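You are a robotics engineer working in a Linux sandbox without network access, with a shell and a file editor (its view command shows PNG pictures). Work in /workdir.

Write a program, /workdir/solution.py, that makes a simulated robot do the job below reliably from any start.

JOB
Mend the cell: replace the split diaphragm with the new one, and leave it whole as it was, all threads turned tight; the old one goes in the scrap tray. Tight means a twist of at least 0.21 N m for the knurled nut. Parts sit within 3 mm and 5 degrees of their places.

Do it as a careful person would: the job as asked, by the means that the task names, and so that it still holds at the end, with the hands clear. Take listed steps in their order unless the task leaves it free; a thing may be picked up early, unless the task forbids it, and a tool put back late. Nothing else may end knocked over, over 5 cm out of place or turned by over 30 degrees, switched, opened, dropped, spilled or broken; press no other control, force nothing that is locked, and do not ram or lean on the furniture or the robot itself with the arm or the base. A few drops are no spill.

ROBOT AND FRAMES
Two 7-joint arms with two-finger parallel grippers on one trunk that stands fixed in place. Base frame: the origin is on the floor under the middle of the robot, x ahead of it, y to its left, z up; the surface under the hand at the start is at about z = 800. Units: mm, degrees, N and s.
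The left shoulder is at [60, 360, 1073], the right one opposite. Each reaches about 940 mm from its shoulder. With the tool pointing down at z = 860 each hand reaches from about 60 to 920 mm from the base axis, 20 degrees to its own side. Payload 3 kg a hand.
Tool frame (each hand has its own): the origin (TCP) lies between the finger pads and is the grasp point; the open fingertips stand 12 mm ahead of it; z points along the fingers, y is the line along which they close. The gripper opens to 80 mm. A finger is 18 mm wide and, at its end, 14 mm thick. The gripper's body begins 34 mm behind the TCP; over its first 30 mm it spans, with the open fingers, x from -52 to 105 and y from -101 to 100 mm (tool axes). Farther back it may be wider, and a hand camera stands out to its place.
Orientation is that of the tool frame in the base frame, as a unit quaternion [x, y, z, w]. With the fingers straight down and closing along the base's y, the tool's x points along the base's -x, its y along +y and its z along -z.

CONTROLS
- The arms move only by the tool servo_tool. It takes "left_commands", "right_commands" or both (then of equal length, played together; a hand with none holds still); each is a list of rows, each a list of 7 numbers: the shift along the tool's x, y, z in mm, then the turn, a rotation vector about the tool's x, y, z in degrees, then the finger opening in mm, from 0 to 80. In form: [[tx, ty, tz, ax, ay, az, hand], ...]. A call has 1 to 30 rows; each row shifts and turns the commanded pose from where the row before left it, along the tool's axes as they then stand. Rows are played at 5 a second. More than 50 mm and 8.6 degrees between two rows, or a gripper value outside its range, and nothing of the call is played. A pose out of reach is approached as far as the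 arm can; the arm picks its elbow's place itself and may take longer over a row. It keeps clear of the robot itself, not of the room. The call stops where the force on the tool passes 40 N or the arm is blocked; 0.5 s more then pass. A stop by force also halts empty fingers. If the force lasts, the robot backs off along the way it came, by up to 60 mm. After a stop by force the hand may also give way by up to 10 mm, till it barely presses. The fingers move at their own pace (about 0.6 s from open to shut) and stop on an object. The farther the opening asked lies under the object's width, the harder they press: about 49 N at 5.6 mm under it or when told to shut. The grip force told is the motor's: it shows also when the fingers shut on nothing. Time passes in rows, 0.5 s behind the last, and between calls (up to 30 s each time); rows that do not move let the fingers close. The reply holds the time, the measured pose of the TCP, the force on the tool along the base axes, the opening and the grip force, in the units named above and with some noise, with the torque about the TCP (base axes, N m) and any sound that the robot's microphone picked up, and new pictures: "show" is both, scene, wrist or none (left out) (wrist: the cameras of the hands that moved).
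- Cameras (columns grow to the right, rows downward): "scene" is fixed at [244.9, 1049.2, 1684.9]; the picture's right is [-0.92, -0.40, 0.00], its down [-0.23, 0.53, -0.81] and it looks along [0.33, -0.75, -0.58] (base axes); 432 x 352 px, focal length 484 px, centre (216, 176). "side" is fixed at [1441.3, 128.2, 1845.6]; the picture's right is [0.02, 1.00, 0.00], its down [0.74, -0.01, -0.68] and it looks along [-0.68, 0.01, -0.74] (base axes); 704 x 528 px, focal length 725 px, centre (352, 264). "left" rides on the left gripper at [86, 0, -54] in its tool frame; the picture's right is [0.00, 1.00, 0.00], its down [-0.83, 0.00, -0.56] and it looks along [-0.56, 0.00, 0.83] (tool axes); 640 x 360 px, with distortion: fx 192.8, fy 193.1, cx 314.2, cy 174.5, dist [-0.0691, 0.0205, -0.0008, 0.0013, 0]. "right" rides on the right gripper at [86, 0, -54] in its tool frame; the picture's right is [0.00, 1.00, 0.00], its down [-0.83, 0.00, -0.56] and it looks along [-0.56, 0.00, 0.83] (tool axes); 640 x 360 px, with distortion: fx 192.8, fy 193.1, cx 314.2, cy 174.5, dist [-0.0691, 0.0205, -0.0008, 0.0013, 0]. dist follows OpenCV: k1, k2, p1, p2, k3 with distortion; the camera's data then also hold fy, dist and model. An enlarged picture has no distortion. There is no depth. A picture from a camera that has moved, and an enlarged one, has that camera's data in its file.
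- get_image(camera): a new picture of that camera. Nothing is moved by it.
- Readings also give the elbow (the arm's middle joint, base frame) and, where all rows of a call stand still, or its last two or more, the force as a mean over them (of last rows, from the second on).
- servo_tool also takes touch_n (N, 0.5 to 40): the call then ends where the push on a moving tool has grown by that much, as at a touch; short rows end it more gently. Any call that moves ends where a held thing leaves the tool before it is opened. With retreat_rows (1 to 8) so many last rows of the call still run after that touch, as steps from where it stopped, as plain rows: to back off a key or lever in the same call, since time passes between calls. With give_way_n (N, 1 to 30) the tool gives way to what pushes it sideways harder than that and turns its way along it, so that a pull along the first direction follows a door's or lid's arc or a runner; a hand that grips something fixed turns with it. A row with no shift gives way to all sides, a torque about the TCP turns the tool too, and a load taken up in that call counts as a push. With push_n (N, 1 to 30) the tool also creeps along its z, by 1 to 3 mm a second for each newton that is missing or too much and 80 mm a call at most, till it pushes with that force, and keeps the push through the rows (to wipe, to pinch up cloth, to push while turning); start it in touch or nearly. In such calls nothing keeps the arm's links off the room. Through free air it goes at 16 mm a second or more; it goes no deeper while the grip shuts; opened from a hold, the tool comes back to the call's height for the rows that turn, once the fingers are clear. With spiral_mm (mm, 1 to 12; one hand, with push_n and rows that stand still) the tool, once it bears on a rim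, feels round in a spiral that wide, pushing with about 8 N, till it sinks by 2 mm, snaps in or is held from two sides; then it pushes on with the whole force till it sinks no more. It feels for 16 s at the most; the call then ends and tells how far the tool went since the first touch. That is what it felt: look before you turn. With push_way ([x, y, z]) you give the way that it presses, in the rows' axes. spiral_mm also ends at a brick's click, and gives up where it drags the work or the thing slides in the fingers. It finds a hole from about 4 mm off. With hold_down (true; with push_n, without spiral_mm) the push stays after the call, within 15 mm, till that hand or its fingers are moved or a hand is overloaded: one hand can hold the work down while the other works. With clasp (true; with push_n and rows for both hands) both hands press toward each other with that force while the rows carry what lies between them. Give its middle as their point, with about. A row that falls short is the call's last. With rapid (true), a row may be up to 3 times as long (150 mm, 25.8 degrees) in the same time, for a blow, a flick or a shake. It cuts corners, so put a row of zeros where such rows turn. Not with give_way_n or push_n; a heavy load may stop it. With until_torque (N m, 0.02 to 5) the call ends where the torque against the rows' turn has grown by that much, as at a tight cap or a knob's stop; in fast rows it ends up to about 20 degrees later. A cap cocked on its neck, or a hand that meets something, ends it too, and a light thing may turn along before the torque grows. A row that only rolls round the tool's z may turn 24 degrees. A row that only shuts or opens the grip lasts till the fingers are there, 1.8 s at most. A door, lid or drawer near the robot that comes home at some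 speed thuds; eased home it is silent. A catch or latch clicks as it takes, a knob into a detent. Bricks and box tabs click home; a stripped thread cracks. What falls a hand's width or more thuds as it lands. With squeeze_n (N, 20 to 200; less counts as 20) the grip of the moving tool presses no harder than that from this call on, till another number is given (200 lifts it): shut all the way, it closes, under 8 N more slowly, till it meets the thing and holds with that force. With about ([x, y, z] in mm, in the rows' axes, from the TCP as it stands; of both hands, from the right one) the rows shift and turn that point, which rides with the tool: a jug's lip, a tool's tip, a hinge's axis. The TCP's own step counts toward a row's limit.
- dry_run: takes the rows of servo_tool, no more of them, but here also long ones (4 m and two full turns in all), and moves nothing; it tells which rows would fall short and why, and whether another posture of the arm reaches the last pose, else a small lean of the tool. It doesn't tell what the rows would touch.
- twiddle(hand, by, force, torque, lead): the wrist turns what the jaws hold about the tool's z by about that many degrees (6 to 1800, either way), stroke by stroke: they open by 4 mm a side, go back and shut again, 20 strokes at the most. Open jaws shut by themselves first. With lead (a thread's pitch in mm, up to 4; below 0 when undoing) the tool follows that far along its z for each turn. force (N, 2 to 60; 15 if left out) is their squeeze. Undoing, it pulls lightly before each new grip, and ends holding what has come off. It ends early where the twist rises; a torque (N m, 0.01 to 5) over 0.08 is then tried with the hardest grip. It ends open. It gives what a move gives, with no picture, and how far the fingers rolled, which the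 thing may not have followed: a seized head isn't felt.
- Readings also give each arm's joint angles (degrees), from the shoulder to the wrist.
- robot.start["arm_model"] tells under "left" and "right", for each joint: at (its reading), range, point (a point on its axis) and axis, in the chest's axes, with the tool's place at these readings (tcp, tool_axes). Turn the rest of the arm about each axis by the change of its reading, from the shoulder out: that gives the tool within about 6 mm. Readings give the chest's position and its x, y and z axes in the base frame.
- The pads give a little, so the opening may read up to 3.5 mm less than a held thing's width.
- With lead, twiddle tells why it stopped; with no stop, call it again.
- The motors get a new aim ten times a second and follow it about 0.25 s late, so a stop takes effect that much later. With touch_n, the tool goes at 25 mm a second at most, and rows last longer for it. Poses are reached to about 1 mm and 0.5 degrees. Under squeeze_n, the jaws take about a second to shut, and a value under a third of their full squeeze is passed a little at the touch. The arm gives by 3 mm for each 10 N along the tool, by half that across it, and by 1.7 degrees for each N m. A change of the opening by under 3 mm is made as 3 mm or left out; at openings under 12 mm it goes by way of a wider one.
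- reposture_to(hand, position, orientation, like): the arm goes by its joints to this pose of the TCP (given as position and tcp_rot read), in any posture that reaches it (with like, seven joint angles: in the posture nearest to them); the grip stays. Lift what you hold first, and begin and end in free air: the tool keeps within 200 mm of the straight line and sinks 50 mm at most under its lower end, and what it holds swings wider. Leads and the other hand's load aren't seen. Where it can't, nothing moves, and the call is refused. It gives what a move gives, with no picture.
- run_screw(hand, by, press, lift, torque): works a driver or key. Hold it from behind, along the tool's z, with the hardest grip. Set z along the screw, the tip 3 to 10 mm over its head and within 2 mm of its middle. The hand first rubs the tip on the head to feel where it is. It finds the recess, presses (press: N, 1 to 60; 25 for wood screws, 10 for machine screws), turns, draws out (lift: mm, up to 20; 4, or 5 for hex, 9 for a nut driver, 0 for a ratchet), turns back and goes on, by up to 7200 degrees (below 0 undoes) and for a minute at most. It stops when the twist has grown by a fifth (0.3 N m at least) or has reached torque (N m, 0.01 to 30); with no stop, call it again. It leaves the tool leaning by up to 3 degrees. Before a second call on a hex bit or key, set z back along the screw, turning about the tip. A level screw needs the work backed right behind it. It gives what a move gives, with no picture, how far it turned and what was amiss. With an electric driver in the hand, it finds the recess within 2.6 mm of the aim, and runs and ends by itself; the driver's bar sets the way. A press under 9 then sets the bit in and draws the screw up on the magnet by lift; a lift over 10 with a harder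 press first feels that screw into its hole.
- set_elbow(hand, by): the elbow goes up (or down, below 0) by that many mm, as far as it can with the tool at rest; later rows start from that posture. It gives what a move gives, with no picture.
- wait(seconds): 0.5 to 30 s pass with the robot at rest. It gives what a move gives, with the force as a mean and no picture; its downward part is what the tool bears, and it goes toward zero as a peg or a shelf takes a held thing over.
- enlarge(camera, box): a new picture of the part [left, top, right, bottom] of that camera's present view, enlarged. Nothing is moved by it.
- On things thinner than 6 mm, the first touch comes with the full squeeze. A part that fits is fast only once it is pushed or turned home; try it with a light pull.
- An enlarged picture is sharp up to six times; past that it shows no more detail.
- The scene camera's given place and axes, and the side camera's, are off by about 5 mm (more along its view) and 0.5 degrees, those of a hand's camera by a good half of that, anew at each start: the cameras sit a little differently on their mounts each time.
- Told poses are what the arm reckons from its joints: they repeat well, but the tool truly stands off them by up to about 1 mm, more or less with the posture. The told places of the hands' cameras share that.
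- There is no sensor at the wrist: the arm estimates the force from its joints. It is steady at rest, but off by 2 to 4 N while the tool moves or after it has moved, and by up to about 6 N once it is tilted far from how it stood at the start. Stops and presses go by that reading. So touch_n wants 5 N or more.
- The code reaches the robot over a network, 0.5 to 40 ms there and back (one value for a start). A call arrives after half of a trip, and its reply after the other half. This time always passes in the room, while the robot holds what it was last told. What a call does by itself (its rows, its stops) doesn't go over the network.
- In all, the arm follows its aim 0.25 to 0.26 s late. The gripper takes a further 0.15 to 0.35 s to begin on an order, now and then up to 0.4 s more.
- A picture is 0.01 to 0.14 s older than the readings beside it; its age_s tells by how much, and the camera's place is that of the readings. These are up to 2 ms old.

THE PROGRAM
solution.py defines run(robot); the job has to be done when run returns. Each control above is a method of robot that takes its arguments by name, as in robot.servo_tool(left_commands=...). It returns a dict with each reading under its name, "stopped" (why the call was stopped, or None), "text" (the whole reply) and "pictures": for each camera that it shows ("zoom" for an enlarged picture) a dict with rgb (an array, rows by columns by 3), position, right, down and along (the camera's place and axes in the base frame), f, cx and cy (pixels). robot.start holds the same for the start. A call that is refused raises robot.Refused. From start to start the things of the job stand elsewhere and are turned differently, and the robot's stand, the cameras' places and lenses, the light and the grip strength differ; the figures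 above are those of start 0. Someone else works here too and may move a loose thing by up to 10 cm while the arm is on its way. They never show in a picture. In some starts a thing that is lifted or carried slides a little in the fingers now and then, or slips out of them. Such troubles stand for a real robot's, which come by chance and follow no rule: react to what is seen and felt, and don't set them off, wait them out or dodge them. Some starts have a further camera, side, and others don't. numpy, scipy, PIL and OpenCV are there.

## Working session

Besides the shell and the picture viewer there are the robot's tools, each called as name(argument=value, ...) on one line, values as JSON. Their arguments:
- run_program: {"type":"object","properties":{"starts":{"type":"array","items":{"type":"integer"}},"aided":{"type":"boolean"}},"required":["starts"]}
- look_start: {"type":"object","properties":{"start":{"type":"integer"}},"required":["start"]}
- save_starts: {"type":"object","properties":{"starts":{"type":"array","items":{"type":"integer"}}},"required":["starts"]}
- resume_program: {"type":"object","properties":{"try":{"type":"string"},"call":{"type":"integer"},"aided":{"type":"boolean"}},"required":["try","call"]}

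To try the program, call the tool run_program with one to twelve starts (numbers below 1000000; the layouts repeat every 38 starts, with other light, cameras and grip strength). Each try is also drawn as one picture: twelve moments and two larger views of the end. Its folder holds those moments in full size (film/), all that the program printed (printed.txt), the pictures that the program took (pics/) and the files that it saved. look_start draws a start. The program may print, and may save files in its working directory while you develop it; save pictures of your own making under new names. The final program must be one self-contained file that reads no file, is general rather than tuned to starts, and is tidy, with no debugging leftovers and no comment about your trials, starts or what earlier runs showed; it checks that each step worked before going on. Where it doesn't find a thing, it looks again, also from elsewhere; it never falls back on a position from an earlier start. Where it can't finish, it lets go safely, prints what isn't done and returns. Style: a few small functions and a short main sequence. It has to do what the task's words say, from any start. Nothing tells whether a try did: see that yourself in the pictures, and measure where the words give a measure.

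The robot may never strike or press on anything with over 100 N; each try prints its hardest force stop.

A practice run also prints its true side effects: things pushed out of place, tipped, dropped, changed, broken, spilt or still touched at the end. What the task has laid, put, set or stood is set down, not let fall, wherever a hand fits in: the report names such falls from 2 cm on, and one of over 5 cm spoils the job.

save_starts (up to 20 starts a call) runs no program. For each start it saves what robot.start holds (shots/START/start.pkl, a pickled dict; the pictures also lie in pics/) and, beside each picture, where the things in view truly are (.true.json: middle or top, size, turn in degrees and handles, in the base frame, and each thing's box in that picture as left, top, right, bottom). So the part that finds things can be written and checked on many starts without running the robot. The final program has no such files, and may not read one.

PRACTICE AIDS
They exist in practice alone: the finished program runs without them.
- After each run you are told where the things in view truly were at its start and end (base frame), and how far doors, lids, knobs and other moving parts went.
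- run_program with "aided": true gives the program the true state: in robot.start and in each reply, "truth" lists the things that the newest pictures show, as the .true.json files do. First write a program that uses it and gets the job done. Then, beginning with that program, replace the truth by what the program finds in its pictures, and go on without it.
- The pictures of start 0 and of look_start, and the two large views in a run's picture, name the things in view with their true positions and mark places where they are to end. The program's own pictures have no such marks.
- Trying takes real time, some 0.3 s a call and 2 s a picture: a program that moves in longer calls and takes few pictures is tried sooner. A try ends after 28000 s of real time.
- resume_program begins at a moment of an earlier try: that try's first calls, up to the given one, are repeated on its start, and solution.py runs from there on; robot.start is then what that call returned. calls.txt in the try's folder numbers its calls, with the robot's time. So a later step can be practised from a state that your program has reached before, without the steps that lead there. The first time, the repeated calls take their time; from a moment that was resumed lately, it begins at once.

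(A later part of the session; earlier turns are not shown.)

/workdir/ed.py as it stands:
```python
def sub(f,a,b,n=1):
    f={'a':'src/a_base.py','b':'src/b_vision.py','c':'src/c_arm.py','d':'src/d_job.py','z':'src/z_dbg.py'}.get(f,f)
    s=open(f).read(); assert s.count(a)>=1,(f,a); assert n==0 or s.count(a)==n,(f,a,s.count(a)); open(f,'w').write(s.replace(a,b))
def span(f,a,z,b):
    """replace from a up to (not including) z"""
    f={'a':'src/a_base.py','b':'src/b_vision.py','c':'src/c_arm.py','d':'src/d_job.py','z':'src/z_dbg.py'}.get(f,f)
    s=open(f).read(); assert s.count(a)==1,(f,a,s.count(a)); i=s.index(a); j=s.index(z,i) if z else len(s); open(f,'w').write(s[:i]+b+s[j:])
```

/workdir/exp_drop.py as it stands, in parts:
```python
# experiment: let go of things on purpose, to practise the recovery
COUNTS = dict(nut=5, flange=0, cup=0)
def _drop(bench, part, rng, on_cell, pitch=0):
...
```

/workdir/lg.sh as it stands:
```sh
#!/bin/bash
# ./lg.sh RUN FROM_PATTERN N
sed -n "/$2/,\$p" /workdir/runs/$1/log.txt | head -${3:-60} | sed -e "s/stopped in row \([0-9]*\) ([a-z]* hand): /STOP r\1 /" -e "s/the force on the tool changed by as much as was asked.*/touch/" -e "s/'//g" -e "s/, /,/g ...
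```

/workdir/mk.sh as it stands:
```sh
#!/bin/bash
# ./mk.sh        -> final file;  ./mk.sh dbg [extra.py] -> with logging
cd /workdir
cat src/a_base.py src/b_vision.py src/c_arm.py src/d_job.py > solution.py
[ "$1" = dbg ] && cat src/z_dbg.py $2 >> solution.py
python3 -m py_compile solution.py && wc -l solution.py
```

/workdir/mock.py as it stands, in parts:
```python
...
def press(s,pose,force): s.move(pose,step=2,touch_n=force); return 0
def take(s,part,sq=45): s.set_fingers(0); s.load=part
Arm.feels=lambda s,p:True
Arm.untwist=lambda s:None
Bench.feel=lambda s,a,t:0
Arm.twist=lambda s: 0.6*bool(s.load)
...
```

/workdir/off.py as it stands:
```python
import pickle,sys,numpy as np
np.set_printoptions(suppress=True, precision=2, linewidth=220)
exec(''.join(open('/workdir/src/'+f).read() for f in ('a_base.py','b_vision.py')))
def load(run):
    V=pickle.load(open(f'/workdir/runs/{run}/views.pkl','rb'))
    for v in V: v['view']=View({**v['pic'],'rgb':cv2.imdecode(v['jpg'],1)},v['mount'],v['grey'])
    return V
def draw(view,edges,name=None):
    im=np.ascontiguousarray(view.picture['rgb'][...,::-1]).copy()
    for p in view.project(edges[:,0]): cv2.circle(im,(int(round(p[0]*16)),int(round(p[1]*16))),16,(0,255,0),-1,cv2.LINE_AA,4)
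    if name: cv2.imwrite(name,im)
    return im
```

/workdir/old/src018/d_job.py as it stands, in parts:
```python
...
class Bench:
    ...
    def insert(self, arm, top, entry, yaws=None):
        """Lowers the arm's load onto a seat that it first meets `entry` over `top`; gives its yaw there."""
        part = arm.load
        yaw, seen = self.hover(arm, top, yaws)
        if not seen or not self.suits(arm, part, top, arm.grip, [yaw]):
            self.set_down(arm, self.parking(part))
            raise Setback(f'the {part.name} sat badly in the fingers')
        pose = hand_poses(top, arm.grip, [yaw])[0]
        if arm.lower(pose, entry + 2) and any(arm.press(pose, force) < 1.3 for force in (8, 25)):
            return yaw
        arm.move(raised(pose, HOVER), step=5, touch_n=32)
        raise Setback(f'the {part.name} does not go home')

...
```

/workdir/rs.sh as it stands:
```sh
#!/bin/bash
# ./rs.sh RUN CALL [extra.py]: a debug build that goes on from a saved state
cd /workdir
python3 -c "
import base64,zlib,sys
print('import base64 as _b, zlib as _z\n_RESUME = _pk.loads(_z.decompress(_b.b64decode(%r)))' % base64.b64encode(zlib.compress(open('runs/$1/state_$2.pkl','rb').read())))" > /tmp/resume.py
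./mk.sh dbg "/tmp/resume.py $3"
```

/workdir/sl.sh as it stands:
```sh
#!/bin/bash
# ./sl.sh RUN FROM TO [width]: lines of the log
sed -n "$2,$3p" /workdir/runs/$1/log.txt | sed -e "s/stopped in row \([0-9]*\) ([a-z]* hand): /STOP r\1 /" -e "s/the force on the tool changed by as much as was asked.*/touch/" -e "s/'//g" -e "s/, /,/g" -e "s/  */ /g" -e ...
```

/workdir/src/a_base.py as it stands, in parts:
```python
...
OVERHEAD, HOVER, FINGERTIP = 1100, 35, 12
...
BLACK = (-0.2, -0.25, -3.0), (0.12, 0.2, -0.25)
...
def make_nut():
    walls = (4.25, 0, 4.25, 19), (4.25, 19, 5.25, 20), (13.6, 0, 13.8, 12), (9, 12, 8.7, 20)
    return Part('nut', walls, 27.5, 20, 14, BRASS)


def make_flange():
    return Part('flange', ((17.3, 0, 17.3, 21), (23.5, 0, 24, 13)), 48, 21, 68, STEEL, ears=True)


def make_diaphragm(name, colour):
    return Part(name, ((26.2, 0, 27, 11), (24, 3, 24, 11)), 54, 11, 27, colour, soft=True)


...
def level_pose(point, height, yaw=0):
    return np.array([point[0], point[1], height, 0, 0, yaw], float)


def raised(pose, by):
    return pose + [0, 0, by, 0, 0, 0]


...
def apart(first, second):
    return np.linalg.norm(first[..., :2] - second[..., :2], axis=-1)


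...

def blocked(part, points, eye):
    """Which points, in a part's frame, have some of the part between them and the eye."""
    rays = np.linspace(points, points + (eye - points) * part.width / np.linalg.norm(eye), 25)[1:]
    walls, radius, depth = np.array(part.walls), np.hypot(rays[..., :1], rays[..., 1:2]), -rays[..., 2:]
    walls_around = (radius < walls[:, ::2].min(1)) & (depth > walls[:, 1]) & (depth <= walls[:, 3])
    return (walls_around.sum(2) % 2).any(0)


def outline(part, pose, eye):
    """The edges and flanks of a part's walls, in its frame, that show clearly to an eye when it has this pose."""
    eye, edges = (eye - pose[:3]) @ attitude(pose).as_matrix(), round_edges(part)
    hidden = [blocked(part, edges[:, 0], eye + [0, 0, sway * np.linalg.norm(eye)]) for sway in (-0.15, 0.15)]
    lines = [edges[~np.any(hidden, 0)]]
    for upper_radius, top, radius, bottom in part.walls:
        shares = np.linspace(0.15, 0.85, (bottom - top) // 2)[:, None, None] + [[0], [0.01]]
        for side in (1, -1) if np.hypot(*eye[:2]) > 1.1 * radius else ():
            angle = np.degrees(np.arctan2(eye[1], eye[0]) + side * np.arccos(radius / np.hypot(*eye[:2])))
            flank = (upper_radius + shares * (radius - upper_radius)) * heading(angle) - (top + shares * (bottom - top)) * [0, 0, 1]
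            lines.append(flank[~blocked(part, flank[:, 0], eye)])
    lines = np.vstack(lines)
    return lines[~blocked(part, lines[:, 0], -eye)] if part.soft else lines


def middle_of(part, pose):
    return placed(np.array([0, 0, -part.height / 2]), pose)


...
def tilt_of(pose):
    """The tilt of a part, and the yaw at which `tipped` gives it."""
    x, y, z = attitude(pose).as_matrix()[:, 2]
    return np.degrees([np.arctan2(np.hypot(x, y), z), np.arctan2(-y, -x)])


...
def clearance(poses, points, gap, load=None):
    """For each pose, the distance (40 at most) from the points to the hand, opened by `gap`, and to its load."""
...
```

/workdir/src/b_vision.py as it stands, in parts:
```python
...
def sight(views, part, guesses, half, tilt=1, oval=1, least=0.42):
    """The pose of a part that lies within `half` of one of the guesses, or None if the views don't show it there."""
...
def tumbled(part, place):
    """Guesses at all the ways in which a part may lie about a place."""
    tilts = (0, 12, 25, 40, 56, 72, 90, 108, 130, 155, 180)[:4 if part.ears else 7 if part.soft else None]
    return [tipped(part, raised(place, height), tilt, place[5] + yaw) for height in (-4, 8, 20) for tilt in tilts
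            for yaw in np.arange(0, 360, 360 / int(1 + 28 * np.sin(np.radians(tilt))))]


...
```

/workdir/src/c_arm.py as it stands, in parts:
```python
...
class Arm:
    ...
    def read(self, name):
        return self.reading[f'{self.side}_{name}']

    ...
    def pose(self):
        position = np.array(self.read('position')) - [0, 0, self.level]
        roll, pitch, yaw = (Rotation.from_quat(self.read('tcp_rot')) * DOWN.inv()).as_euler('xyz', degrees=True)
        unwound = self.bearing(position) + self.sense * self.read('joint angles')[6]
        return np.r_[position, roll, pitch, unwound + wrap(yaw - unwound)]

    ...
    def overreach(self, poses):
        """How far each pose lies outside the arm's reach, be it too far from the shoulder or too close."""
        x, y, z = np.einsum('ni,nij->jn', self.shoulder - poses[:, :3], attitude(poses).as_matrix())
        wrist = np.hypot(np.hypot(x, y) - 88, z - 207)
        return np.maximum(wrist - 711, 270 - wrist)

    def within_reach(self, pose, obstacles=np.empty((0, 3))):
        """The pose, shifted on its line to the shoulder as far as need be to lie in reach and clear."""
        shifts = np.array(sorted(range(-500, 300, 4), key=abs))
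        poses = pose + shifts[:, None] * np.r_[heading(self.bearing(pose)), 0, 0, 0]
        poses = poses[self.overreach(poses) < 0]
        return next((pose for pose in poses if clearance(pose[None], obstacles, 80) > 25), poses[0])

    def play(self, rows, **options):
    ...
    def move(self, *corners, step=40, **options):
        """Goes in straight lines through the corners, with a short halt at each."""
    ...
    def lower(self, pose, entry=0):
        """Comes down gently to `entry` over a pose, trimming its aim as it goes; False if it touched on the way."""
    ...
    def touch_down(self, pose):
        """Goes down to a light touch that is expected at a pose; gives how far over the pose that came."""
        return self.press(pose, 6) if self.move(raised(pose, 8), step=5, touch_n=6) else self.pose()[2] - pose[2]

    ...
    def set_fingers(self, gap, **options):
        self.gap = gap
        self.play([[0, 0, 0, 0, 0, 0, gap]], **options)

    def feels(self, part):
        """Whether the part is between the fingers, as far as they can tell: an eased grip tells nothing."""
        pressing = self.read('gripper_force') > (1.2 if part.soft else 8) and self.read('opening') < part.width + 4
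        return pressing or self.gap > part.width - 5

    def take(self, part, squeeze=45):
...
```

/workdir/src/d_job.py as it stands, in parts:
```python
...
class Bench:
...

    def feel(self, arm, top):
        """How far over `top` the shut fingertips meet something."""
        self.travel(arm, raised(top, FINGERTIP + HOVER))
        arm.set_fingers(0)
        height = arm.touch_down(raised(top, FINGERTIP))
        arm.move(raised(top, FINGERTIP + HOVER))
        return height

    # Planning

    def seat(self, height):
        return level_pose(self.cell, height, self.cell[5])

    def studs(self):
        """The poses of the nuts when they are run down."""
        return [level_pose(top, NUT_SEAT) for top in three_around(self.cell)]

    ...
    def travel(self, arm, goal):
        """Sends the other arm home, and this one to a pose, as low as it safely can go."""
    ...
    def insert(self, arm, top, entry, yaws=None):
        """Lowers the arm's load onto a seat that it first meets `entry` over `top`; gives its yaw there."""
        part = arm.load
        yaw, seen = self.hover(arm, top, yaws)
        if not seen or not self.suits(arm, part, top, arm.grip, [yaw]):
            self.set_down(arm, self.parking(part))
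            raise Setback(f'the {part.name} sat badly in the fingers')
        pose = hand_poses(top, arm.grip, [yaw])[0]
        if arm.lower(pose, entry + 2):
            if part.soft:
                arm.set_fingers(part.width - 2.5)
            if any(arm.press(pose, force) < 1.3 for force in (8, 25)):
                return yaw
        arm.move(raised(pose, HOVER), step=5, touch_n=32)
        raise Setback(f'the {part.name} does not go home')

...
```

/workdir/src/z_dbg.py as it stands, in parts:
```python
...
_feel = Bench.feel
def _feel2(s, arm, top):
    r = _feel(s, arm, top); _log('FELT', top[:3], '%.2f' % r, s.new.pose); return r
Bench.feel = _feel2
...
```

```bash
cd /workdir && cat > tw.py <<'E'
import re,sys,numpy as np
for run in sys.argv[1:]:
    log=open(f'runs/{run}/log.txt').read()
    for part in log.split('===== tighten a nut')[1:]:
        for seg in part.split("{'squeeze_n': 45}")[1:]:
            R=re.findall(r'T \[([^\]]*)\] o ([\d.]+) ([\d.]+) j \[([^\]]*)\]',seg)
            T=[];O=[]
            for t,o,g,j in R:
                T.append(float(t.split(',')[2])); O.append(float(o))
                if float(o)>30: break
            print(run[9:],' '.join('%d'%round(100*t) for t in T[:-1]),'| free %d'%round(100*T[-1]), 'grip',R[1][2])
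E
python3 tw.py 020_start85 020_start86 020_start95 020_start96 020_start74 020_start65; ./lg.sh 020_start85 "===== tighten" 22 200
```

```text
85 7 6 1 -9 -15 3 -4 20 15 36 48 30 51 44 30 -3 16 11 17 9 -5 -13 12 39 45 31 38 37 24 15 16 7 3 -9 | free -2 grip 38.8
85 -8 33 27 42 54 68 | free 6 grip 38.7
85 16 36 45 47 61 | free 12 grip 39.2
86 4 32 35 37 46 32 31 33 29 2 13 9 37 48 57 62 | free 16 grip 30.1
86 14 32 38 57 58 | free 13 grip 35.7
86 10 51 50 17 31 7 7 14 9 7 44 51 60 | free 26 grip 31.2
86 46 57 63 28 33 31 28 25 30 27 26 36 39 54 57 35 48 23 25 39 5 6 7 18 49 52 48 37 50 27 19 23 10 -3 | free 1 grip 30.2
95 25 25 28 40 42 39 34 24 24 18 14 14 34 56 49 63 | free 15 grip 38.5
95 4 13 62 66 56 | free 7 grip 45.4
95 17 8 10 10 20 54 53 53 | free 15 grip 39.6
96 22 2 9 5 12 6 19 45 37 54 65 | free 10 grip 37.0
96 4 9 7 -10 -12 -39 41 48 44 28 49 52 44 32 11 14 8 1 -15 16 32 43 33 26 41 44 11 22 9 4 -8 15 35 44 | free -9 grip 38.0
96 16 43 32 51 42 26 30 14 8 13 -24 -5 19 20 51 62 36 29 35 35 24 29 11 1 -22 15 33 46 54 45 28 17 32 35 | free 18 grip 35.0
74 3 11 25 0 -2 -5 -13 13 37 38 42 34 36 22 32 35 26 27 25 20 11 -1 26 41 49 39 54 57 36 23 8 21 28 15 | free 15 grip 30.0
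74 21 47 39 29 11 2 23 12 -2 -11 30 65 51 47 | free -4 grip 29.7
74 2 30 30 12 2 20 10 -13 -12 7 46 56 73 | free 22 grip 30.3
65 11 22 35 43 50 52 51 | free 6 grip 38.2
65 -11 2 15 30 43 57 60 | free 12 grip 32.3
65 1 31 43 47 34 40 40 36 22 27 23 16 1 2 27 53 67 54 | free 14 grip 31.3
 948.9 ===== tighten a nut call 517
 950.4 #518 set_elbow l p [720.5,-1.1,893.5] F [-0.9,0.9,-0.1] T [-0.2,-0.02,-0.14] j [20,49,13,72,-11,60,-181]
 954.8 #519 l 19 {rapid: True} p [803.1,40.7,930.5] F [-0.1,0.6,-0.7] T [-0.22,-0.14,0.0] o 36.8 0.1 j [37,63,-28,45,19,71,55] 
 955.5 #520 l 1 {} p [803.1,40.6,930.7] F [0.0,0.5,-0.8] T [-0.22,-0.13,0.0] o 36.8 0.0 j [37,63,-28,45,19,71,55] 
 957.2 #521 l 6 {touch_n: 8} p [803.5,41.1,907.3] F [0.6,0.3,-1.3] T [-0.17,0.02,0.15] o 36.8 0.0 j [37,64,-28,47,19,69,55] 
 958.4 #522 l 3 {touch_n: 8} p [802.3,40.7,898.9] F [0.0,0.2,-0.3] T [-0.11,0.03,0.14] o 36.8 0.0 j [38,65,-28,48,19,68,55] 
 959.3 #523 l 2 {touch_n: 8} p [802.8,40.3,895.1] F [-0.3,-1.0,-0.2] T [0.04,-0.01,0.05] o 36.8 0.1 j [38,65,-28,47,19,68,55] 
 960.4 #524 l 1 {squeeze_n: 45} p [802.7,40.6,895.1] F [-0.6,-0.5,-0.7] T [0.06,-0.01,0.07] o 25.8 38.3 j [38,65,-28,47,19,68,55] 
 961.2 #525 l 1 {} p [802.7,40.7,895.1] F [0.3,0.8,-1.9] T [-0.17,0.02,0.06] o 25.8 38.8 j [38,64,-27,48,19,67,52] 
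 961.9 #526 l 1 {} p [802.6,40.8,895.1] F [0.0,0.3,-0.8] T [-0.12,0.06,0.01] o 25.8 38.3 j [38,64,-27,50,19,66,50] 
 962.6 #527 l 1 {} p [802.6,40.8,895.1] F [0.1,1.0,-1.3] T [-0.08,0.07,-0.09] o 25.8 38.0 j [39,64,-29,50,22,65,45] 
 963.4 #528 l 1 {} p [802.8,40.7,895.1] F [2.0,-0.3,-0.7] T [0.04,0.17,-0.15] o 25.8 38.0 j [39,63,-29,51,21,65,42] 
 964.1 #529 l 1 {} p [802.7,40.8,895.1] F [0.1,0.1,-0.2] T [0.18,0.11,0.03] o 25.8 38.3 j [39,63,-28,52,21,64,39] 
 964.8 #530 l 1 {} p [802.7,40.8,895.1] F [1.4,-0.5,-2.0] T [-0.18,0.0,-0.04] o 25.8 38.1 j [39,62,-28,53,21,63,36] 
 965.5 #531 l 1 {} p [802.7,40.9,895.1] F [0.4,1.1,0.0] T [-0.32,-0.06,0.2] o 25.8 38.1 j [38,62,-27,54,21,62,33] 
 966.3 #532 l 1 {} p [802.7,41.0,895.1] F [0.1,1.1,0.6] T [-0.44,-0.05,0.15] o 25.8 37.8 j [38,62,-26,55,20,62,30] 
 967.0 #533 l 1 {} p [802.7,41.1,895.1] F [0.4,0.2,-0.9] T [-0.22,-0.06,0.36] o 25.8 38.3 j [38,61,-26,55,20,61,27] 
 967.7 #534 l 1 {} p [802.6,41.1,895.1] F [0.5,-0.3,-0.8] T [-0.05,-0.05,0.48] o 26.0 39.2 j [38,61,-25,56,20,60,24] 
 968.5 #535 l 1 {} p [802.7,41.2,895.0] F [0.4,-1.4,-1.5] T [0.0,-0.11,0.3] o 26.0 38.6 j [38,60,-25,56,20,60,22] 
 969.2 #536 l 1 {} p [802.7,41.2,895.0] F [0.5,-0.8,-1.7] T [-0.19,-0.03,0.51] o 26.2 39.2 j [37,60,-24,57,20,59,18] 
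 969.9 #537 l 1 {} p [802.3,41.5,895.1] F [-0.1,-0.5,0.1] T [0.05,-0.03,0.44] o 26.4 38.6 j [37,60,-23,57,19,59,15] 
 970.7 #538 l 1 {} p [802.1,41.7,895.1] F [0.3,-1.0,-0.8] T [0.23,-0.06,0.3] o 26.6 39.5 j [36,59,-22,58,19,58,12] 
```

```bash
cd /workdir && cat > /tmp/ny.py <<'E'
import pickle,sys,numpy as np
for run in sys.argv[1:]:
    V=pickle.load(open(f'runs/{run}/views.pkl','rb'))
    print(run, [t for t in V[2]['truth'] if 'nut' in t['name']][0])
    for v in V[-12:]:
        print('  ',v['n'],[(t['centre'][2],t['yaw'],t['tilt']) for t in v['truth'] if 'nut' in t['name']],[(t['centre'],t['yaw'],t['tilt']) for t in v['truth'] if 'flange' in t['name']])
E
python3 /tmp/ny.py 020_start85 020_start95; cat exp_t1.py; ./lg.sh 020_start85 "===== screw a nut on" 75 170 | sed "s/ F \[[^]]*\]//; s/ j \[[^]]*\]//" | tail -36
```

```text
020_start85 {'name': 'knurled nut', 'centre': [804.0, 41.0, 876.0], 'size': [28.0, 27.0, 20.0], 'yaw': -93.0, 'tilt': 0, 'foot_top_z': [866.0, 886.0]}
   321 [(810.0, -26.0, 0), (810.0, -150.0, 0), (810.0, -134.0, 0)] [([763.0, 43.0, 869.0], -93.0, 0)]
   328 [(919.0, 24.0, 0), (810.0, -150.0, 0), (810.0, -134.0, 0)] [([763.0, 43.0, 869.0], -93.0, 0)]
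   336 [(883.0, -89.0, 0), (810.0, -150.0, 0), (810.0, -134.0, 0)] [([763.0, 43.0, 869.0], -93.0, 0)]
   409 [(876.0, 38.0, 0), (810.0, -150.0, 0), (810.0, -134.0, 0)] [([763.0, 43.0, 869.0], -93.0, 0)]
   412 [(876.0, 38.0, 0), (810.0, -150.0, 0), (810.0, -134.0, 0)] [([763.0, 43.0, 869.0], -93.0, 0)]
   419 [(876.0, 38.0, 0), (810.0, -150.0, 0), (918.0, -47.0, 0)] [([763.0, 43.0, 869.0], -93.0, 0)]
   427 [(876.0, 38.0, 0), (810.0, -150.0, 0), (883.0, 46.0, 0)] [([763.0, 43.0, 869.0], -93.0, 0)]
   465 [(876.0, 38.0, 0), (810.0, -150.0, 0), (876.0, -54.0, 0)] [([763.0, 43.0, 869.0], -93.0, 0)]
   468 [(876.0, 38.0, 0), (810.0, -150.0, 0), (876.0, -54.0, 0)] [([763.0, 43.0, 869.0], -93.0, 0)]
   475 [(876.0, 38.0, 0), (919.0, -48.0, 0), (876.0, -54.0, 0)] [([763.0, 43.0, 869.0], -93.0, 0)]
   483 [(876.0, 38.0, 0), (883.0, 41.0, 0), (876.0, -54.0, 0)] [([763.0, 43.0, 869.0], -93.0, 0)]
   517 [(876.0, 38.0, 0), (876.0, -62.0, 0), (876.0, -54.0, 0)] [([763.0, 43.0, 869.0], -93.0, 0)]
020_start95 {'name': 'knurled nut', 'centre': [766.0, 161.0, 876.0], 'size': [28.0, 27.0, 20.0], 'yaw': -89.0, 'tilt': 0, 'foot_top_z': [866.0, 886.0]}
   250 [(919.0, -35.0, 0), (810.0, -116.0, 0), (810.0, -164.0, 0)] [([726.0, 160.0, 869.0], -89.0, 0)]
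   258 [(883.0, 54.0, 0), (810.0, -116.0, 0), (810.0, -164.0, 0)] [([726.0, 160.0, 869.0], -89.0, 0)]
   268 [(882.0, 138.0, 0), (810.0, -116.0, 0), (810.0, -164.0, 0)] [([726.0, 160.0, 869.0], -89.0, 0)]
   297 [(876.0, -39.0, 0), (810.0, -116.0, 0), (810.0, -164.0, 0)] [([726.0, 160.0, 869.0], -89.0, 0)]
   300 [(876.0, -39.0, 0), (810.0, -116.0, 0), (810.0, -164.0, 0)] [([726.0, 160.0, 869.0], -89.0, 0)]
   307 [(876.0, -39.0, 0), (810.0, -116.0, 0), (918.0, -44.0, 0)] [([726.0, 160.0, 869.0], -89.0, 0)]
   315 [(876.0, -39.0, 0), (810.0, -116.0, 0), (883.0, 57.0, 0)] [([726.0, 160.0, 869.0], -89.0, 0)]
   349 [(876.0, -39.0, 0), (810.0, -116.0, 0), (876.0, -44.0, 0)] [([726.0, 160.0, 869.0], -89.0, 0)]
   353 [(876.0, -39.0, 0), (810.0, -116.0, 0), (876.0, -44.0, 0)] [([726.0, 160.0, 869.0], -89.0, 0)]
   360 [(876.0, -39.0, 0), (918.0, -53.0, 1), (876.0, -44.0, 0)] [([726.0, 160.0, 869.0], -89.0, 0)]
   368 [(876.0, -39.0, 0), (883.0, 39.0, 0), (876.0, -44.0, 0)] [([726.0, 160.0, 869.0], -89.0, 0)]
   406 [(876.0, -39.0, 0), (876.0, -66.0, 0), (876.0, -44.0, 0)] [([726.0, 160.0, 869.0], -89.0, 0)]

def _ny(bench, stud):
    r = bench.left.robot.get_image(camera='left')
    return [(t['centre'][2], t['yaw']) for t in r.get('truth') or [] if 'nut' in t['name'] and np.hypot(*(np.array(t['centre'][:2]) - stud[:2])) < 20]
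_plan0 = _plan
def _plan(bench):
    for i, s in enumerate(_plan0(bench)):
        if i <= _RESUME['index']: yield s
    arm = bench.left
    def profile(stud, grip, begin, n, squeeze=200):
        arm.take(bench.nuts[0], squeeze)
        _log('PROF shut', arm.read('ft_torque'), arm.read('opening'), arm.read('gripper_force'), _ny(bench, stud))
        for k in range(1, n + 1):
            arm.swing(stud, grip, begin - 3 * k, step=6)
            _log('PROF %5.1f' % (arm.pose()[5] - begin), 'T', arm.read('ft_torque'), 'o', arm.read('opening'), arm.read('gripper_force'), _ny(bench, stud) if k % 2 == 0 else '')
        tw = arm.release()
        _log('PROF open', tw, arm.read('ft_torque'), _ny(bench, stud))
    def a():
        stud = bench.studs()[0]; grip, first, last = bench.stroke(stud)
        begin = min(last, first + 190)
        bench.go_to_nut(stud, grip, begin)
        _log('PROF start', _ny(bench, stud))
        profile(stud, grip, begin, 26)
    yield 'a', a
    def b():
        stud = bench.studs()[1]; grip, first, last = bench.stroke(stud)
        begin = min(last, first + 190)
        bench.go_to_nut(stud, grip, begin)
        _log('TWID start', _ny(bench, stud))
        for torque in (0.25, 0.3, 0.3, 0.35, 0.5):
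            r = arm.reading = arm.robot.twiddle(hand='left', by=60, force=30, torque=torque, lead=1.25)
            _log('TWID', torque, r['time_s'], r['left_position'], arm.pose()[5] - begin, r['left_opening'], r['stopped'], {k: r[k] for k in r if not k.startswith(('left', 'right', 'chest', 'truth', 'text', 'pictures'))}, _ny(bench, stud))
            arm.aim = arm.pose(); arm.gap = 37
            arm.swing(stud, grip, begin, hop=4)
    yield 'b', b
    def c():
        stud = bench.studs()[2]; grip = nominal_grip(0, 11)
        radial = np.degrees(np.arctan2(*(stud - bench.cell)[1::-1]))
        mid = min(radial + 180 * np.arange(-3, 4), key=lambda y: abs(y - arm.bearing(stud) + 40))
        bench.go_to_nut(stud, grip, mid + 30)
        _log('PROF start', _ny(bench, stud))
        profile(stud, grip, mid + 30, 20)
    yield 'c', c
 655.0 #357 l 8 {rapid: True} p [802.0,40.6,896.8] T [-0.11,0.11,0.0] o 37.2 0.0 
 656.3 #358 l 1 {squeeze_n: 25} p [802.0,40.3,896.8] T [-0.08,0.13,-0.01] o 27.4 22.3 
 658.0 #359 l 6 {rapid: True} p [803.6,43.8,896.1] T [-0.09,-0.07,0.04] o 27.4 22.8 
 659.6 #360 l 1 {} p [803.5,43.8,896.1] T [-0.07,-0.11,0.07] o 36.4 0.0 
 661.7 #361 l 8 {rapid: True} p [803.0,41.1,895.4] T [-0.06,-0.1,0.06] o 36.4 0.0 
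 663.0 #362 l 1 {squeeze_n: 25} p [803.2,41.3,895.5] T [-0.04,-0.05,0.07] o 26.4 22.9 
 664.8 #363 l 6 {rapid: True} p [803.4,42.5,895.0] T [-0.04,0.17,-0.02] o 26.4 22.2 
 665.9 #364 l 1 {} p [803.9,43.4,895.3] T [-0.06,0.12,-0.05] o 36.2 0.0 
 668.0 #365 l 8 {rapid: True} p [802.6,40.4,896.0] T [-0.01,0.12,-0.07] o 36.2 0.0 
 669.4 #366 l 1 {squeeze_n: 25} p [802.5,40.7,895.9] T [-0.05,-0.01,-0.08] o 27.2 22.7 
 671.1 #367 l 6 {rapid: True} p [803.6,43.2,895.5] T [-0.19,-0.11,0.02] o 27.2 22.1 
 672.2 #368 l 1 {} p [803.6,43.2,895.6] T [-0.19,-0.11,0.03] o 37.2 0.1 
 674.4 #369 l 8 {rapid: True} p [802.8,40.3,896.0] T [0.07,-0.08,0.04] o 37.2 0.0 
 675.7 #370 l 1 {squeeze_n: 25} p [802.6,40.5,896.2] T [0.04,-0.07,-0.01] o 27.4 22.8 
 677.6 #371 l 6 {rapid: True} p [803.5,43.0,895.6] T [-0.22,-0.02,0.01] o 27.4 22.5 
 679.0 #372 l 1 {} p [803.6,44.1,896.0] T [-0.19,-0.02,0.01] o 36.4 0.0 
 681.1 #373 l 8 {rapid: True} p [802.7,41.0,896.1] T [-0.07,0.04,0.03] o 36.4 0.0 
 682.7 #374 l 1 {squeeze_n: 25} p [802.8,40.9,896.1] T [-0.05,0.05,0.05] o 26.4 22.7 
 684.4 #375 l 6 {rapid: True} p [803.7,42.6,895.6] T [-0.07,0.1,-0.08] o 26.4 22.4 
 685.5 #376 l 1 {} p [803.8,43.6,895.8] T [0.03,0.01,-0.06] o 36.2 0.0 
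 687.7 #377 l 8 {rapid: True} p [802.5,40.2,896.0] T [-0.12,-0.05,0.06] o 36.2 0.0 
 689.0 #378 l 1 {squeeze_n: 25} p [802.1,40.1,896.9] T [-0.07,-0.09,-0.03] o 27.0 23.1 
 690.5 #379 l 5 {rapid: True} p [803.7,43.8,896.5] T [-0.03,0.03,-0.08] o 26.8 22.3 
 691.9 #380 l 1 {} p [803.7,43.7,896.5] T [-0.03,0.06,-0.05] o 36.8 0.0 
 694.0 #381 l 8 {rapid: True} p [802.8,40.4,896.6] T [-0.06,-0.04,0.02] o 36.8 0.1 
 695.5 #382 l 1 {squeeze_n: 25} p [802.8,40.7,896.7] T [-0.07,-0.02,0.02] o 27.2 21.9 
 697.1 #383 l 5 {rapid: True} p [803.6,42.9,896.2] T [-0.01,0.03,0.1] o 27.2 21.9 
 698.2 #384 l 1 {} p [803.4,43.6,895.7] T [-0.08,0.04,0.05] o 37.2 0.0 
 700.4 #385 l 8 {rapid: True} p [802.0,40.4,896.2] T [0.02,0.01,-0.03] o 37.2 0.2 
 701.9 #386 l 1 {squeeze_n: 25} p [802.1,40.3,896.3] T [-0.01,0.0,-0.02] o 26.2 21.8 
 703.6 #387 l 6 {rapid: True} p [803.3,43.6,895.6] T [-0.12,0.02,-0.04] o 26.2 21.7 
 704.5 #388 l 1 {} p [803.6,44.4,895.9] T [-0.2,-0.04,-0.06] o 36.2 0.1 
 706.7 #389 l 8 {rapid: True} p [802.8,40.4,896.9] T [0.05,-0.06,-0.09] o 36.2 0.0 
 708.0 #390 l 1 {squeeze_n: 25} p [802.7,40.7,896.9] T [0.04,-0.04,-0.09] o 26.8 22.4 
 709.6 #391 l 5 {rapid: True} p [803.4,43.4,896.5] T [-0.2,-0.07,-0.04] o 26.8 21.7 
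 710.7 #392 l 1 {} p [803.6,44.3,895.4] T [-0.13,-0.02,0.03] o 36.8 0.0 
```

```bash
cd /workdir && python3 - <<'E'
from ed import *
sub('c','''        poses = poses[self.overreach(poses) < 0]
        return next((pose for pose in poses if clearance(pose[None], obstacles, 80) > 25), poses[0])
''','''        return next((near for near in poses[self.overreach(poses) < 0] if clearance(near[None], obstacles, 80) > 25), self.home)
''')
sub('d','''        if arm.lower(pose, entry + 2):
            if part.soft:
                arm.set_fingers(part.width - 2.5)
            if any(arm.press(pose, force) < 1.3 for force in (8, 25)):
                return yaw
''','''        if arm.lower(pose, entry + 2) and any(arm.press(pose, force) < 1.3 for force in (8, 25)):
            return yaw
''')
span('c','    def feels(','    def take(','''    def feels(self, part):
        """Whether the part is between the fingers."""
        return self.read('gripper_force') > (1.2 if part.soft else 8) and self.read('opening') < part.width + 4

''')
E
cat > /tmp/eo.py <<'E'
exec(open('/workdir/off.py').read())
p=make_diaphragm('n',BLACK)
for ang in (0,2,5,8,10,12,14,16,20,30,45,60,80,90,100,135,180):
    print(ang,[len(outline(p,np.zeros(6),d*np.array([np.sin(np.radians(ang)),0,np.cos(np.radians(ang))]))) for d in (80,110,150,200,300,400,600)])
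E
python3 /tmp/eo.py; ls runs/020_start65/state_* runs/020_start67/state_*; grep ===== runs/020_start65/log.txt runs/020_start67/log.txt | grep "fit the new"
```

```text
0 [0, 0, 0, 0, 0, 74, 74]
2 [0, 0, 0, 0, 28, 42, 62]
5 [0, 0, 0, 20, 34, 60, 76]
8 [0, 0, 18, 36, 60, 70, 78]
10 [0, 6, 22, 48, 64, 70, 78]
12 [0, 16, 42, 54, 66, 72, 80]
14 [0, 24, 48, 58, 68, 72, 80]
16 [8, 36, 52, 62, 72, 76, 80]
20 [24, 46, 58, 64, 72, 74, 80]
30 [48, 60, 64, 68, 74, 78, 80]
45 [58, 64, 68, 72, 76, 80, 86]
60 [62, 66, 70, 76, 78, 82, 86]
80 [64, 68, 72, 74, 80, 86, 88]
90 [0, 2, 2, 6, 10, 18, 20]
100 [29, 33, 35, 41, 45, 53, 89]
135 [57, 63, 67, 71, 75, 79, 85]
180 [0, 0, 0, 0, 0, 74, 74]
runs/020_start65/state_117.pkl
runs/020_start65/state_124.pkl
runs/020_start65/state_160.pkl
runs/020_start65/state_167.pkl
runs/020_start65/state_17.pkl
runs/020_start65/state_182.pkl
runs/020_start65/state_202.pkl
runs/020_start65/state_259.pkl
runs/020_start65/state_276.pkl
runs/020_start65/state_328.pkl
runs/020_start65/state_36.pkl
runs/020_start65/state_380.pkl
runs/020_start65/state_432.pkl
runs/020_start65/state_446.pkl
runs/020_start65/state_459.pkl
runs/020_start65/state_483.pkl
runs/020_start65/state_73.pkl
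runs/020_start65/state_81.pkl
runs/020_start67/state_114.pkl
runs/020_start67/state_121.pkl
runs/020_start67/state_157.pkl
runs/020_start67/state_164.pkl
runs/020_start67/state_17.pkl
runs/020_start67/state_179.pkl
runs/020_start67/state_214.pkl
runs/020_start67/state_255.pkl
runs/020_start67/state_272.pkl
runs/020_start67/state_324.pkl
runs/020_start67/state_35.pkl
runs/020_start67/state_380.pkl
runs/020_start67/state_436.pkl
runs/020_start67/state_465.pkl
runs/020_start67/state_479.pkl
runs/020_start67/state_494.pkl
runs/020_start67/state_71.pkl
runs/020_start67/state_78.pkl
runs/020_start65/log.txt: 411.8 ===== fit the new diaphragm call 202
runs/020_start67/log.txt: 419.1 ===== fit the new diaphragm call 214
```

```bash
cd /workdir && python3 - <<'E'
from ed import *
sub('a','''def blocked(part, points, eye):
    """Which points, in a part's frame, have some of the part between them and the eye."""
    rays = np.linspace(points, points + (eye - points) * part.width / np.linalg.norm(eye), 25)[1:]
''','''def blocked(part, points, eye, way=1):
    """Which points, in a part's frame, an eye sees with some of the part in front of them (or behind, for way -1)."""
    rays = np.linspace(points, points + way * (eye - points) * part.width / np.linalg.norm(eye), 25)[1:]
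''')
sub('a','blocked(part, lines[:, 0], -eye)','blocked(part, lines[:, 0], eye, -1)')
E
python3 /tmp/eo.py; cat > /tmp/eo2.py <<'E'
exec(open('/workdir/off.py').read())
for p in (make_diaphragm('n',BLACK),make_nut(),make_flange()):
    print(p.name,min((len(outline(p,np.zeros(6),d*np.array([np.sin(np.radians(ang)),0,np.cos(np.radians(ang))]))),ang,d) for d in (50,80,110,150,200,300,600) for ang in np.arange(0,181,1.0)))
E
python3 /tmp/eo2.py; cat reg.py
```

```text
0 [73, 73, 73, 73, 73, 147, 147]
2 [73, 73, 73, 73, 101, 115, 135]
5 [73, 73, 73, 93, 107, 106, 104]
8 [73, 73, 91, 94, 98, 98, 96]
10 [73, 79, 95, 96, 94, 94, 94]
12 [73, 89, 96, 94, 92, 92, 94]
14 [73, 88, 94, 92, 92, 92, 92]
16 [81, 92, 92, 92, 92, 92, 90]
20 [84, 90, 92, 90, 90, 90, 90]
30 [90, 90, 90, 90, 90, 90, 90]
45 [90, 90, 88, 90, 90, 90, 90]
60 [90, 90, 90, 90, 90, 90, 90]
80 [90, 90, 90, 90, 90, 92, 90]
90 [46, 50, 50, 52, 52, 54, 54]
100 [53, 55, 57, 61, 55, 57, 99]
135 [101, 89, 89, 91, 91, 89, 89]
180 [74, 74, 74, 74, 74, 74, 74]
n (42, np.float64(82.0), 50)
nut (84, np.float64(82.0), 50)
flange (78, np.float64(82.0), 50)
exec(open('/workdir/off.py').read())
import glob,time,os,collections
def mk(name): return {'nut':make_nut(),'flange':make_flange()}.get(name) or make_diaphragm(name,BLACK)
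_refine=refine; R=[]
def refine(*a):
    r=_refine(*a); R.append(r); return r
rows=[]
for run in sorted(glob.glob('runs/01[68]_*')):
    run=os.path.basename(run)
    for v in load(run):
        for name,near,a,k,r,best in v['sights']:
            half=a[0]; heights=k.get('heights',a[1] if len(a)>1 else (0,))
            if len(heights)>3: continue
            part=mk(name); R.clear(); t0=time.time()
            G=[level_pose(near,near[2]+h,near[5]) for h in (heights if len(heights)>1 else (-2,0,2))]
            if k.get('tilt')==6: G=[level_pose(near,near[2]+h,near[5])+[0,0,0,0,t,0] for h in (0,-4) for t in (-8,0,8)]
            p=sight([v['view']],part,G,half,k.get('tilt',1),k.get('oval',1))
            q,ag=max(R,key=lambda r:r[1].sum()/np.sqrt(len(r[1])))
            kind='hand' if k.get('tilt')==6 else 'search' if k.get('tilt')==3 else 'confirm'
            d=q-best[0]; d[5]=wrap(d[5])
            rows.append((name,kind,r is not None,ag.mean(),best[1],d,run,v['n'],q,time.time()-t0))
pickle.dump(rows,open('/tmp/reg.pkl','wb'))
G=collections.defaultdict(list)
for r in rows: G[r[:3]].append(r)
for k in sorted(G):
    g=G[k]; ag=np.array([r[3] for r in g]); D=np.abs([r[5] for r in g])
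    print(k,len(g),'agree',np.percentile(ag,[0,5,50,95,100]),'|d| 50%',np.median(D,0),'95%',np.percentile(D,95,axis=0),'%.2fs'%np.mean([r[-1] for r in g]))
for r in rows:
    if (r[2] and (r[3]<0.6 or np.abs(r[5][:3]).max()>1.0)) or (not r[2] and r[3]>0.5): print(r[6],r[7],r[:3],'ag %.2f q %.2f'%r[3:5],r[5],r[8])
```

```bash
cd /workdir && cat > reg2.py <<'E'
# python3 reg2.py 'glob' name-part : replays sightings and compares with the truth
exec(open('/workdir/off.py').read())
import glob,os,collections,re
def mk(name): return {'nut':make_nut(),'flange':make_flange()}.get(name) or make_diaphragm(name,BLACK)
_refine=refine; R=[]
def refine(*a):
    r=_refine(*a); R.append(r); return r
G=collections.defaultdict(list)
for run in sorted(glob.glob('runs/'+sys.argv[1])):
    run=os.path.basename(run); V={v['n']:v for v in load(run)}
    for v in V.values():
        for name,ns,guesses,a,k,r,best in v['sights']:
            if sys.argv[2] not in name: continue
            part=mk(name); R.clear()
            if len(ns)==2: guesses=tumbled(part,level_pose(guesses[0],middle_of(part,guesses[0])[2]+4,guesses[0][5]))
            p=sight([V[n]['view'] for n in ns],part,guesses,*a,**k); q,ag=max(R,key=lambda r:r[1].sum()/np.sqrt(len(r[1])))
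            tr=[np.array(t['centre']) for t in v['truth'] or [] if 'centre' in t and name.split()[0] in t['name'] and np.linalg.norm(np.array(t['centre'])-guesses[0][:3])<25]
            kind='search' if len(ns)==2 else 'hand' if len(a)>1 else 'confirm'
            c=tr[0] if tr else np.full(3,np.nan)
            G[name,kind,bool(tr)].append(np.r_[best[1],ag.mean(),middle_of(part,best[0])-c,middle_of(part,q)-c,tilt_of(best[0])[0],tilt_of(q)[0]])
            if tr and (ag.mean()<0.6 or np.abs(middle_of(part,q)-c).max()>1.8) or not tr and ag.mean()>0.4: print(run,ns,name,kind,G[name,kind,bool(tr)][-1])
for k in sorted(G):
    g=np.array(G[k]); print(k,len(g),'q old',np.percentile(g[:,0],[0,50,100]),'new',np.percentile(g[:,1],[0,50,100]),'\n    rms old',np.sqrt((g[:,2:5]**2).mean(0)),'new',np.sqrt((g[:,5:8]**2).mean(0)),'tilt',g[:,8:].mean(0),g[:,8:].max(0))
E
python3 reg2.py '020_*' diaphragm; ./rs.sh 020_start67 214
```

```text
020_start103 [34, 36] new diaphragm search [ 0.97  0.94 -0.35  0.46  1.43 -0.62  0.19  2.25  1.85  2.48]
020_start65 [200] split diaphragm confirm [ 0.79  0.48 -0.16  0.69  0.37  3.    6.2  -6.12  0.92  1.17]
020_start85 [244] split diaphragm confirm [ 0.79  0.78  0.64  0.4   1.01 -0.17 -0.07  2.16  0.88  1.94]
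020_start85 [249] new diaphragm confirm [ 0.97  0.96  0.73 -0.14  1.51  0.39 -0.17  2.03  1.9   2.51]
020_start89 [34, 36] new diaphragm search [ 0.95  0.94  0.52  0.16  2.86  0.06 -0.12  3.09  4.42  3.65]
020_start95 [183] split diaphragm confirm [ 0.8   0.79  0.61 -0.38  0.75 -0.05 -0.16  1.82  0.71  1.82]
('new diaphragm', 'confirm', False) 5 q old [0.03 0.06 0.09] new [0.01 0.04 0.08] 
    rms old [nan nan nan] new [nan nan nan] tilt [0.02 0.03] [0.05 0.07]
('new diaphragm', 'confirm', True) 24 q old [0.78 0.91 0.97] new [0.78 0.88 0.96] 
    rms old [0.53 0.61 0.69] new [0.53 0.63 0.8 ] tilt [0.89 0.94] [1.9  2.51]
('new diaphragm', 'hand', False) 10 q old [0.08 0.17 0.28] new [0.14 0.23 0.3 ] 
    rms old [nan nan nan] new [nan nan nan] tilt [7.06 6.74] [14.32 10.41]
('new diaphragm', 'hand', True) 15 q old [0.85 0.94 0.98] new [0.76 0.87 0.93] 
    rms old [0.84 0.63 0.52] new [0.81 0.63 0.53] tilt [0.77 0.79] [3.7  3.63]
('new diaphragm', 'search', True) 17 q old [0.92 0.95 0.97] new [0.89 0.92 0.95] 
    rms old [0.44 0.71 1.16] new [0.41 0.71 1.31] tilt [1.41 1.32] [4.42 3.65]
('split diaphragm', 'confirm', True) 22 q old [0.76 0.85 0.91] new [0.48 0.83 0.9 ] 
    rms old [0.41 0.76 0.61] new [0.72 1.49 1.65] tilt [0.68 0.98] [0.92 1.94]
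('split diaphragm', 'hand', True) 11 q old [0.86 0.91 0.97] new [0.81 0.85 0.89] 
    rms old [0.45 0.69 0.37] new [0.44 0.67 0.38] tilt [0.48 0.5 ] [0.79 0.86]
1271 solution.py
```

```bash
cd /workdir && python3 - <<'E'
from ed import *
sub('a','''def blocked(part, points, eye, way=1):
    """Which points, in a part's frame, an eye sees with some of the part in front of them (or behind, for way -1)."""
    rays = np.linspace(points, points + way * (eye - points) * part.width / np.linalg.norm(eye), 25)[1:]
''','''def blocked(part, points, eye):
    """Which points, in a part's frame, have some of the part between them and the eye."""
    rays = np.linspace(points, points + (eye - points) * part.width / np.linalg.norm(eye), 25)[1:]
''')
sub('a','''    return lines[~blocked(part, lines[:, 0], eye, -1)] if part.soft else lines
''','''    silhouette = lines[~blocked(part, lines[:, 0], -eye)]
    return silhouette if part.soft and len(silhouette) > 20 else lines
''')
E
python3 /tmp/eo2.py; ./rs.sh 020_start67 214; cat > exp_stop.py <<'E'

_plan1 = _plan
def _plan(bench):
    for name, step in _plan1(bench):
        yield name, step
        if name == 'fit the new diaphragm': return
E
./rs.sh 020_start67 214 exp_stop.py
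```

```text
n (22, np.float64(10.0), 150)
nut (84, np.float64(82.0), 50)
flange (78, np.float64(82.0), 50)
1272 solution.py
1278 solution.py
```

resume_program(try="020_start67", call=214, aided=true)

```text
start 67: the program ran to its end; ended at 468 s after 26 calls; force stops 0; side effects: none; picture: runs/021_start67/film.png
truly, at the start (base frame, mm): new diaphragm middle [719.0, 19.0, 805.0], turned 24.0 degrees; clamp flange middle [766.0, 174.0, 869.0], turned -91.0 degrees; knurled nut middle [806.0, 174.0, 876.0], turned -91.0 degrees; knurled nut middle [725.0, 128.0, 876.0], turned -91.0 degrees; knurled nut middle [726.0, 222.0, 876.0], turned -91.0 degrees; split diaphragm middle [752.0, 175.0, 852.0], turned -91.0 degrees; scrap tray top [727.0, -155.0, 803.0], turned -91.0 degrees; scrap tray middle [727.0, -155.0, 815.0], turned -91.0 degrees; retest tray middle [673.0, -469.0, 817.0], turned -93.0 degrees
truly, at the end (base frame, mm): new diaphragm middle [752.0, 175.0, 852.0], turned 67.0 degrees; clamp flange middle [627.0, 416.0, 810.0], turned -82.0 degrees; knurled nut middle [663.0, 324.0, 810.0], turned -128.0 degrees; knurled nut middle [733.0, 325.0, 810.0], turned -163.0 degrees; knurled nut middle [613.0, 275.0, 810.0], turned -127.0 degrees; split diaphragm middle [731.0, -154.0, 809.0], turned -115.0 degrees; scrap tray top [730.0, -157.0, 803.0], turned -91.0 degrees; retest tray middle [673.0, -469.0, 817.0], turned -93.0 degrees
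truly, parts that move: lab balance tare button slides from 0 (shut) to 2 (open) mm: -0 at the start, -0 to -0 on the way, -0 at the end
The cell is mended.
```

```bash
cd /workdir && ./sl.sh 021_start67 1 40 200 | sed "s/ j \[[^]]*\]//"
```

```text
 0.0 ===== fit the new diaphragm call 214
 424.0 #215 r 21 {} p [379.1,-503.6,1130.8] F [2.1,-0.1,0.0] o 62.6 0.1 
 425.1 #216 set_elbow l p [380.5,503.7,1131.2] F [-1.0,0.3,0.1]
 430.9 #217 l 26 {} p [720.4,20.9,875.4] F [-1.5,0.0,-0.3] o 63.0 0.1 
 431.8 #218 l 1 {} p [720.3,20.9,875.4] F [-1.5,-0.1,-0.2] o 68.0 0.1 
 431.8 SIGHT #219 new diaphragm 1 near [719.43 19.97 811.43] -> OK mid [719.41 19.38 805.47] tilt [ 1. 120.] yaw 59 q 0.91 e 7.6 [(new diaph,[719.0,19.0,805.0],0)]
 434.6 #220 l 11 {touch_n: 8} p [720.7,20.4,827.1] F [-1.4,0.1,-0.1] o 68.0 0.2 
 435.7 #221 l 3 {touch_n: 8} p [720.2,19.2,819.2] F [-1.3,0.0,0.1] o 68.0 0.1 
 436.7 #222 l 2 {touch_n: 8} p [718.7,18.8,815.0] F [-1.1,0.7,-0.2] o 68.0 0.1 
 437.8 #223 l 1 {squeeze_n: 45} p [719.1,19.7,815.0] F [-1.6,0.8,0.1] o 45.7 2.6 
 440.1 #224 l 9 {touch_n: 20} p [719.2,19.4,849.5] F [-1.9,0.9,-1.0] o 45.7 2.8 
 443.9 #225 l 16 {rapid: True} p [751.9,175.1,896.9] F [-1.3,0.5,-1.0] o 45.7 2.7 
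 443.9 SIGHT #226 new diaphragm 1 near [752.64 175.33 893. ] -> OK mid [752.74 175.06 886.96] tilt [ 0. 26.] yaw -3 q 0.90 e 7.4 [(new diaph,[752.0,174.0,887.0],0)]
 445.3 #227 l 4 {touch_n: 8} p [751.7,175.1,884.9] F [-1.6,0.9,-1.2] o 45.7 2.4 
 446.4 #228 l 3 {touch_n: 8} p [751.6,175.3,876.3] F [-1.7,0.8,-0.7] o 45.7 2.8 
 447.4 #229 l 2 {touch_n: 8} p [751.6,175.1,872.5] F [-1.9,1.5,-0.2] o 45.7 3.2 
 449.0 #230 l 10 {touch_n: 8} p [751.9,175.5,869.5] F [-2.0,1.5,-0.3] o 45.7 3.4 STOP r6 touch
 451.7 #231 l 11 {touch_n: 25} p [752.9,175.3,857.5] F [-3.9,3.1,10.5] o 46.4 6.6 
 453.2 #232 l 1 {} p [752.7,175.3,857.5] F [-1.2,1.1,-1.2] o 62.6 0.0 
 454.8 #233 l 5 {} p [751.9,175.2,910.6] F [-1.3,0.5,-0.9] o 62.6 0.1 
 454.8 SIGHT #234 new diaphragm 1 near [752.64 175.33 858. ] -> OK mid [752.3 175.61 852.47] tilt [ 1. 173.] yaw -3 q 0.90 e 7.4 [(new diaph,[752.0,175.0,852.0],0)]
 456.6 #235 l 6 {} p [752.5,175.4,905.5] F [-1.1,0.4,0.0] o 62.6 0.2 
 457.9 #236 l 1 {} p [752.5,175.4,905.6] F [-1.2,0.3,-0.1] o 0.0 32.8 
 459.8 #237 l 7 {touch_n: 6} p [752.6,175.3,878.5] F [-0.9,0.3,0.5] o 0.0 32.9 
 461.8 #238 l 8 {touch_n: 6} p [752.4,175.2,870.7] F [-0.7,0.7,0.4] o 0.0 32.6 STOP r7 touch
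 462.7 #239 l 2 {} p [752.9,175.6,905.6] F [-0.6,-0.2,0.0] o 0.0 33.4 
 462.7 FELT [752.64 175.33 858. ] 0.00 [752.38 175.6 857.97 0.06 0.85 -3.01]
 467.9 #240 l 23 {} p [378.2,501.8,1130.3] F [-0.2,0.6,-0.4] o 0.0 33.2 
```

```bash
cd /workdir && python3 - <<'E'
from ed import *
span('d','    def feel(','    # Planning','''    def feel(self, arm, top, push=0):
        """How far over `top` the shut fingertips meet something; they push it down if it is too high."""
        self.travel(arm, raised(top, FINGERTIP + HOVER))
        arm.set_fingers(0)
        height = arm.touch_down(raised(top, FINGERTIP))
        if push and height > 1.5:
            height = arm.press(raised(top, FINGERTIP), push)
        arm.move(raised(top, FINGERTIP + HOVER))
        return height

''')
sub('d','''        if part.soft:
            part.pose[2] = height + self.feel(self.left, level_pose(seat, height, self.left.aim[5]))
''','''        if part.soft and apart(part.pose, seat) < 2.2:
            part.pose[2] = height + self.feel(self.left, level_pose(seat, height, self.left.aim[5]), push=28)
''')
sub('z','def _feel2(s, arm, top):\n    r = _feel(s, arm, top)','def _feel2(s, arm, top, **k):\n    r = _feel(s, arm, top, **k)')
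sub('exp_drop.py','nut=5, flange=0, cup=0','nut=3, flange=2, cup=3')
E
sed -i 's/Bench.feel=lambda s,a,t:0/Bench.feel=lambda s,a,t,push=0:0/' mock.py; python3 mock.py 3 | cut -c1-80; ./mk.sh dbg exp_drop.py
```

```text
3 ok t=391 ['spl:r0@24', 'new:l0@-18'] [] over -8 leaf 12 ('screw a nut on',) [(
1304 solution.py
```

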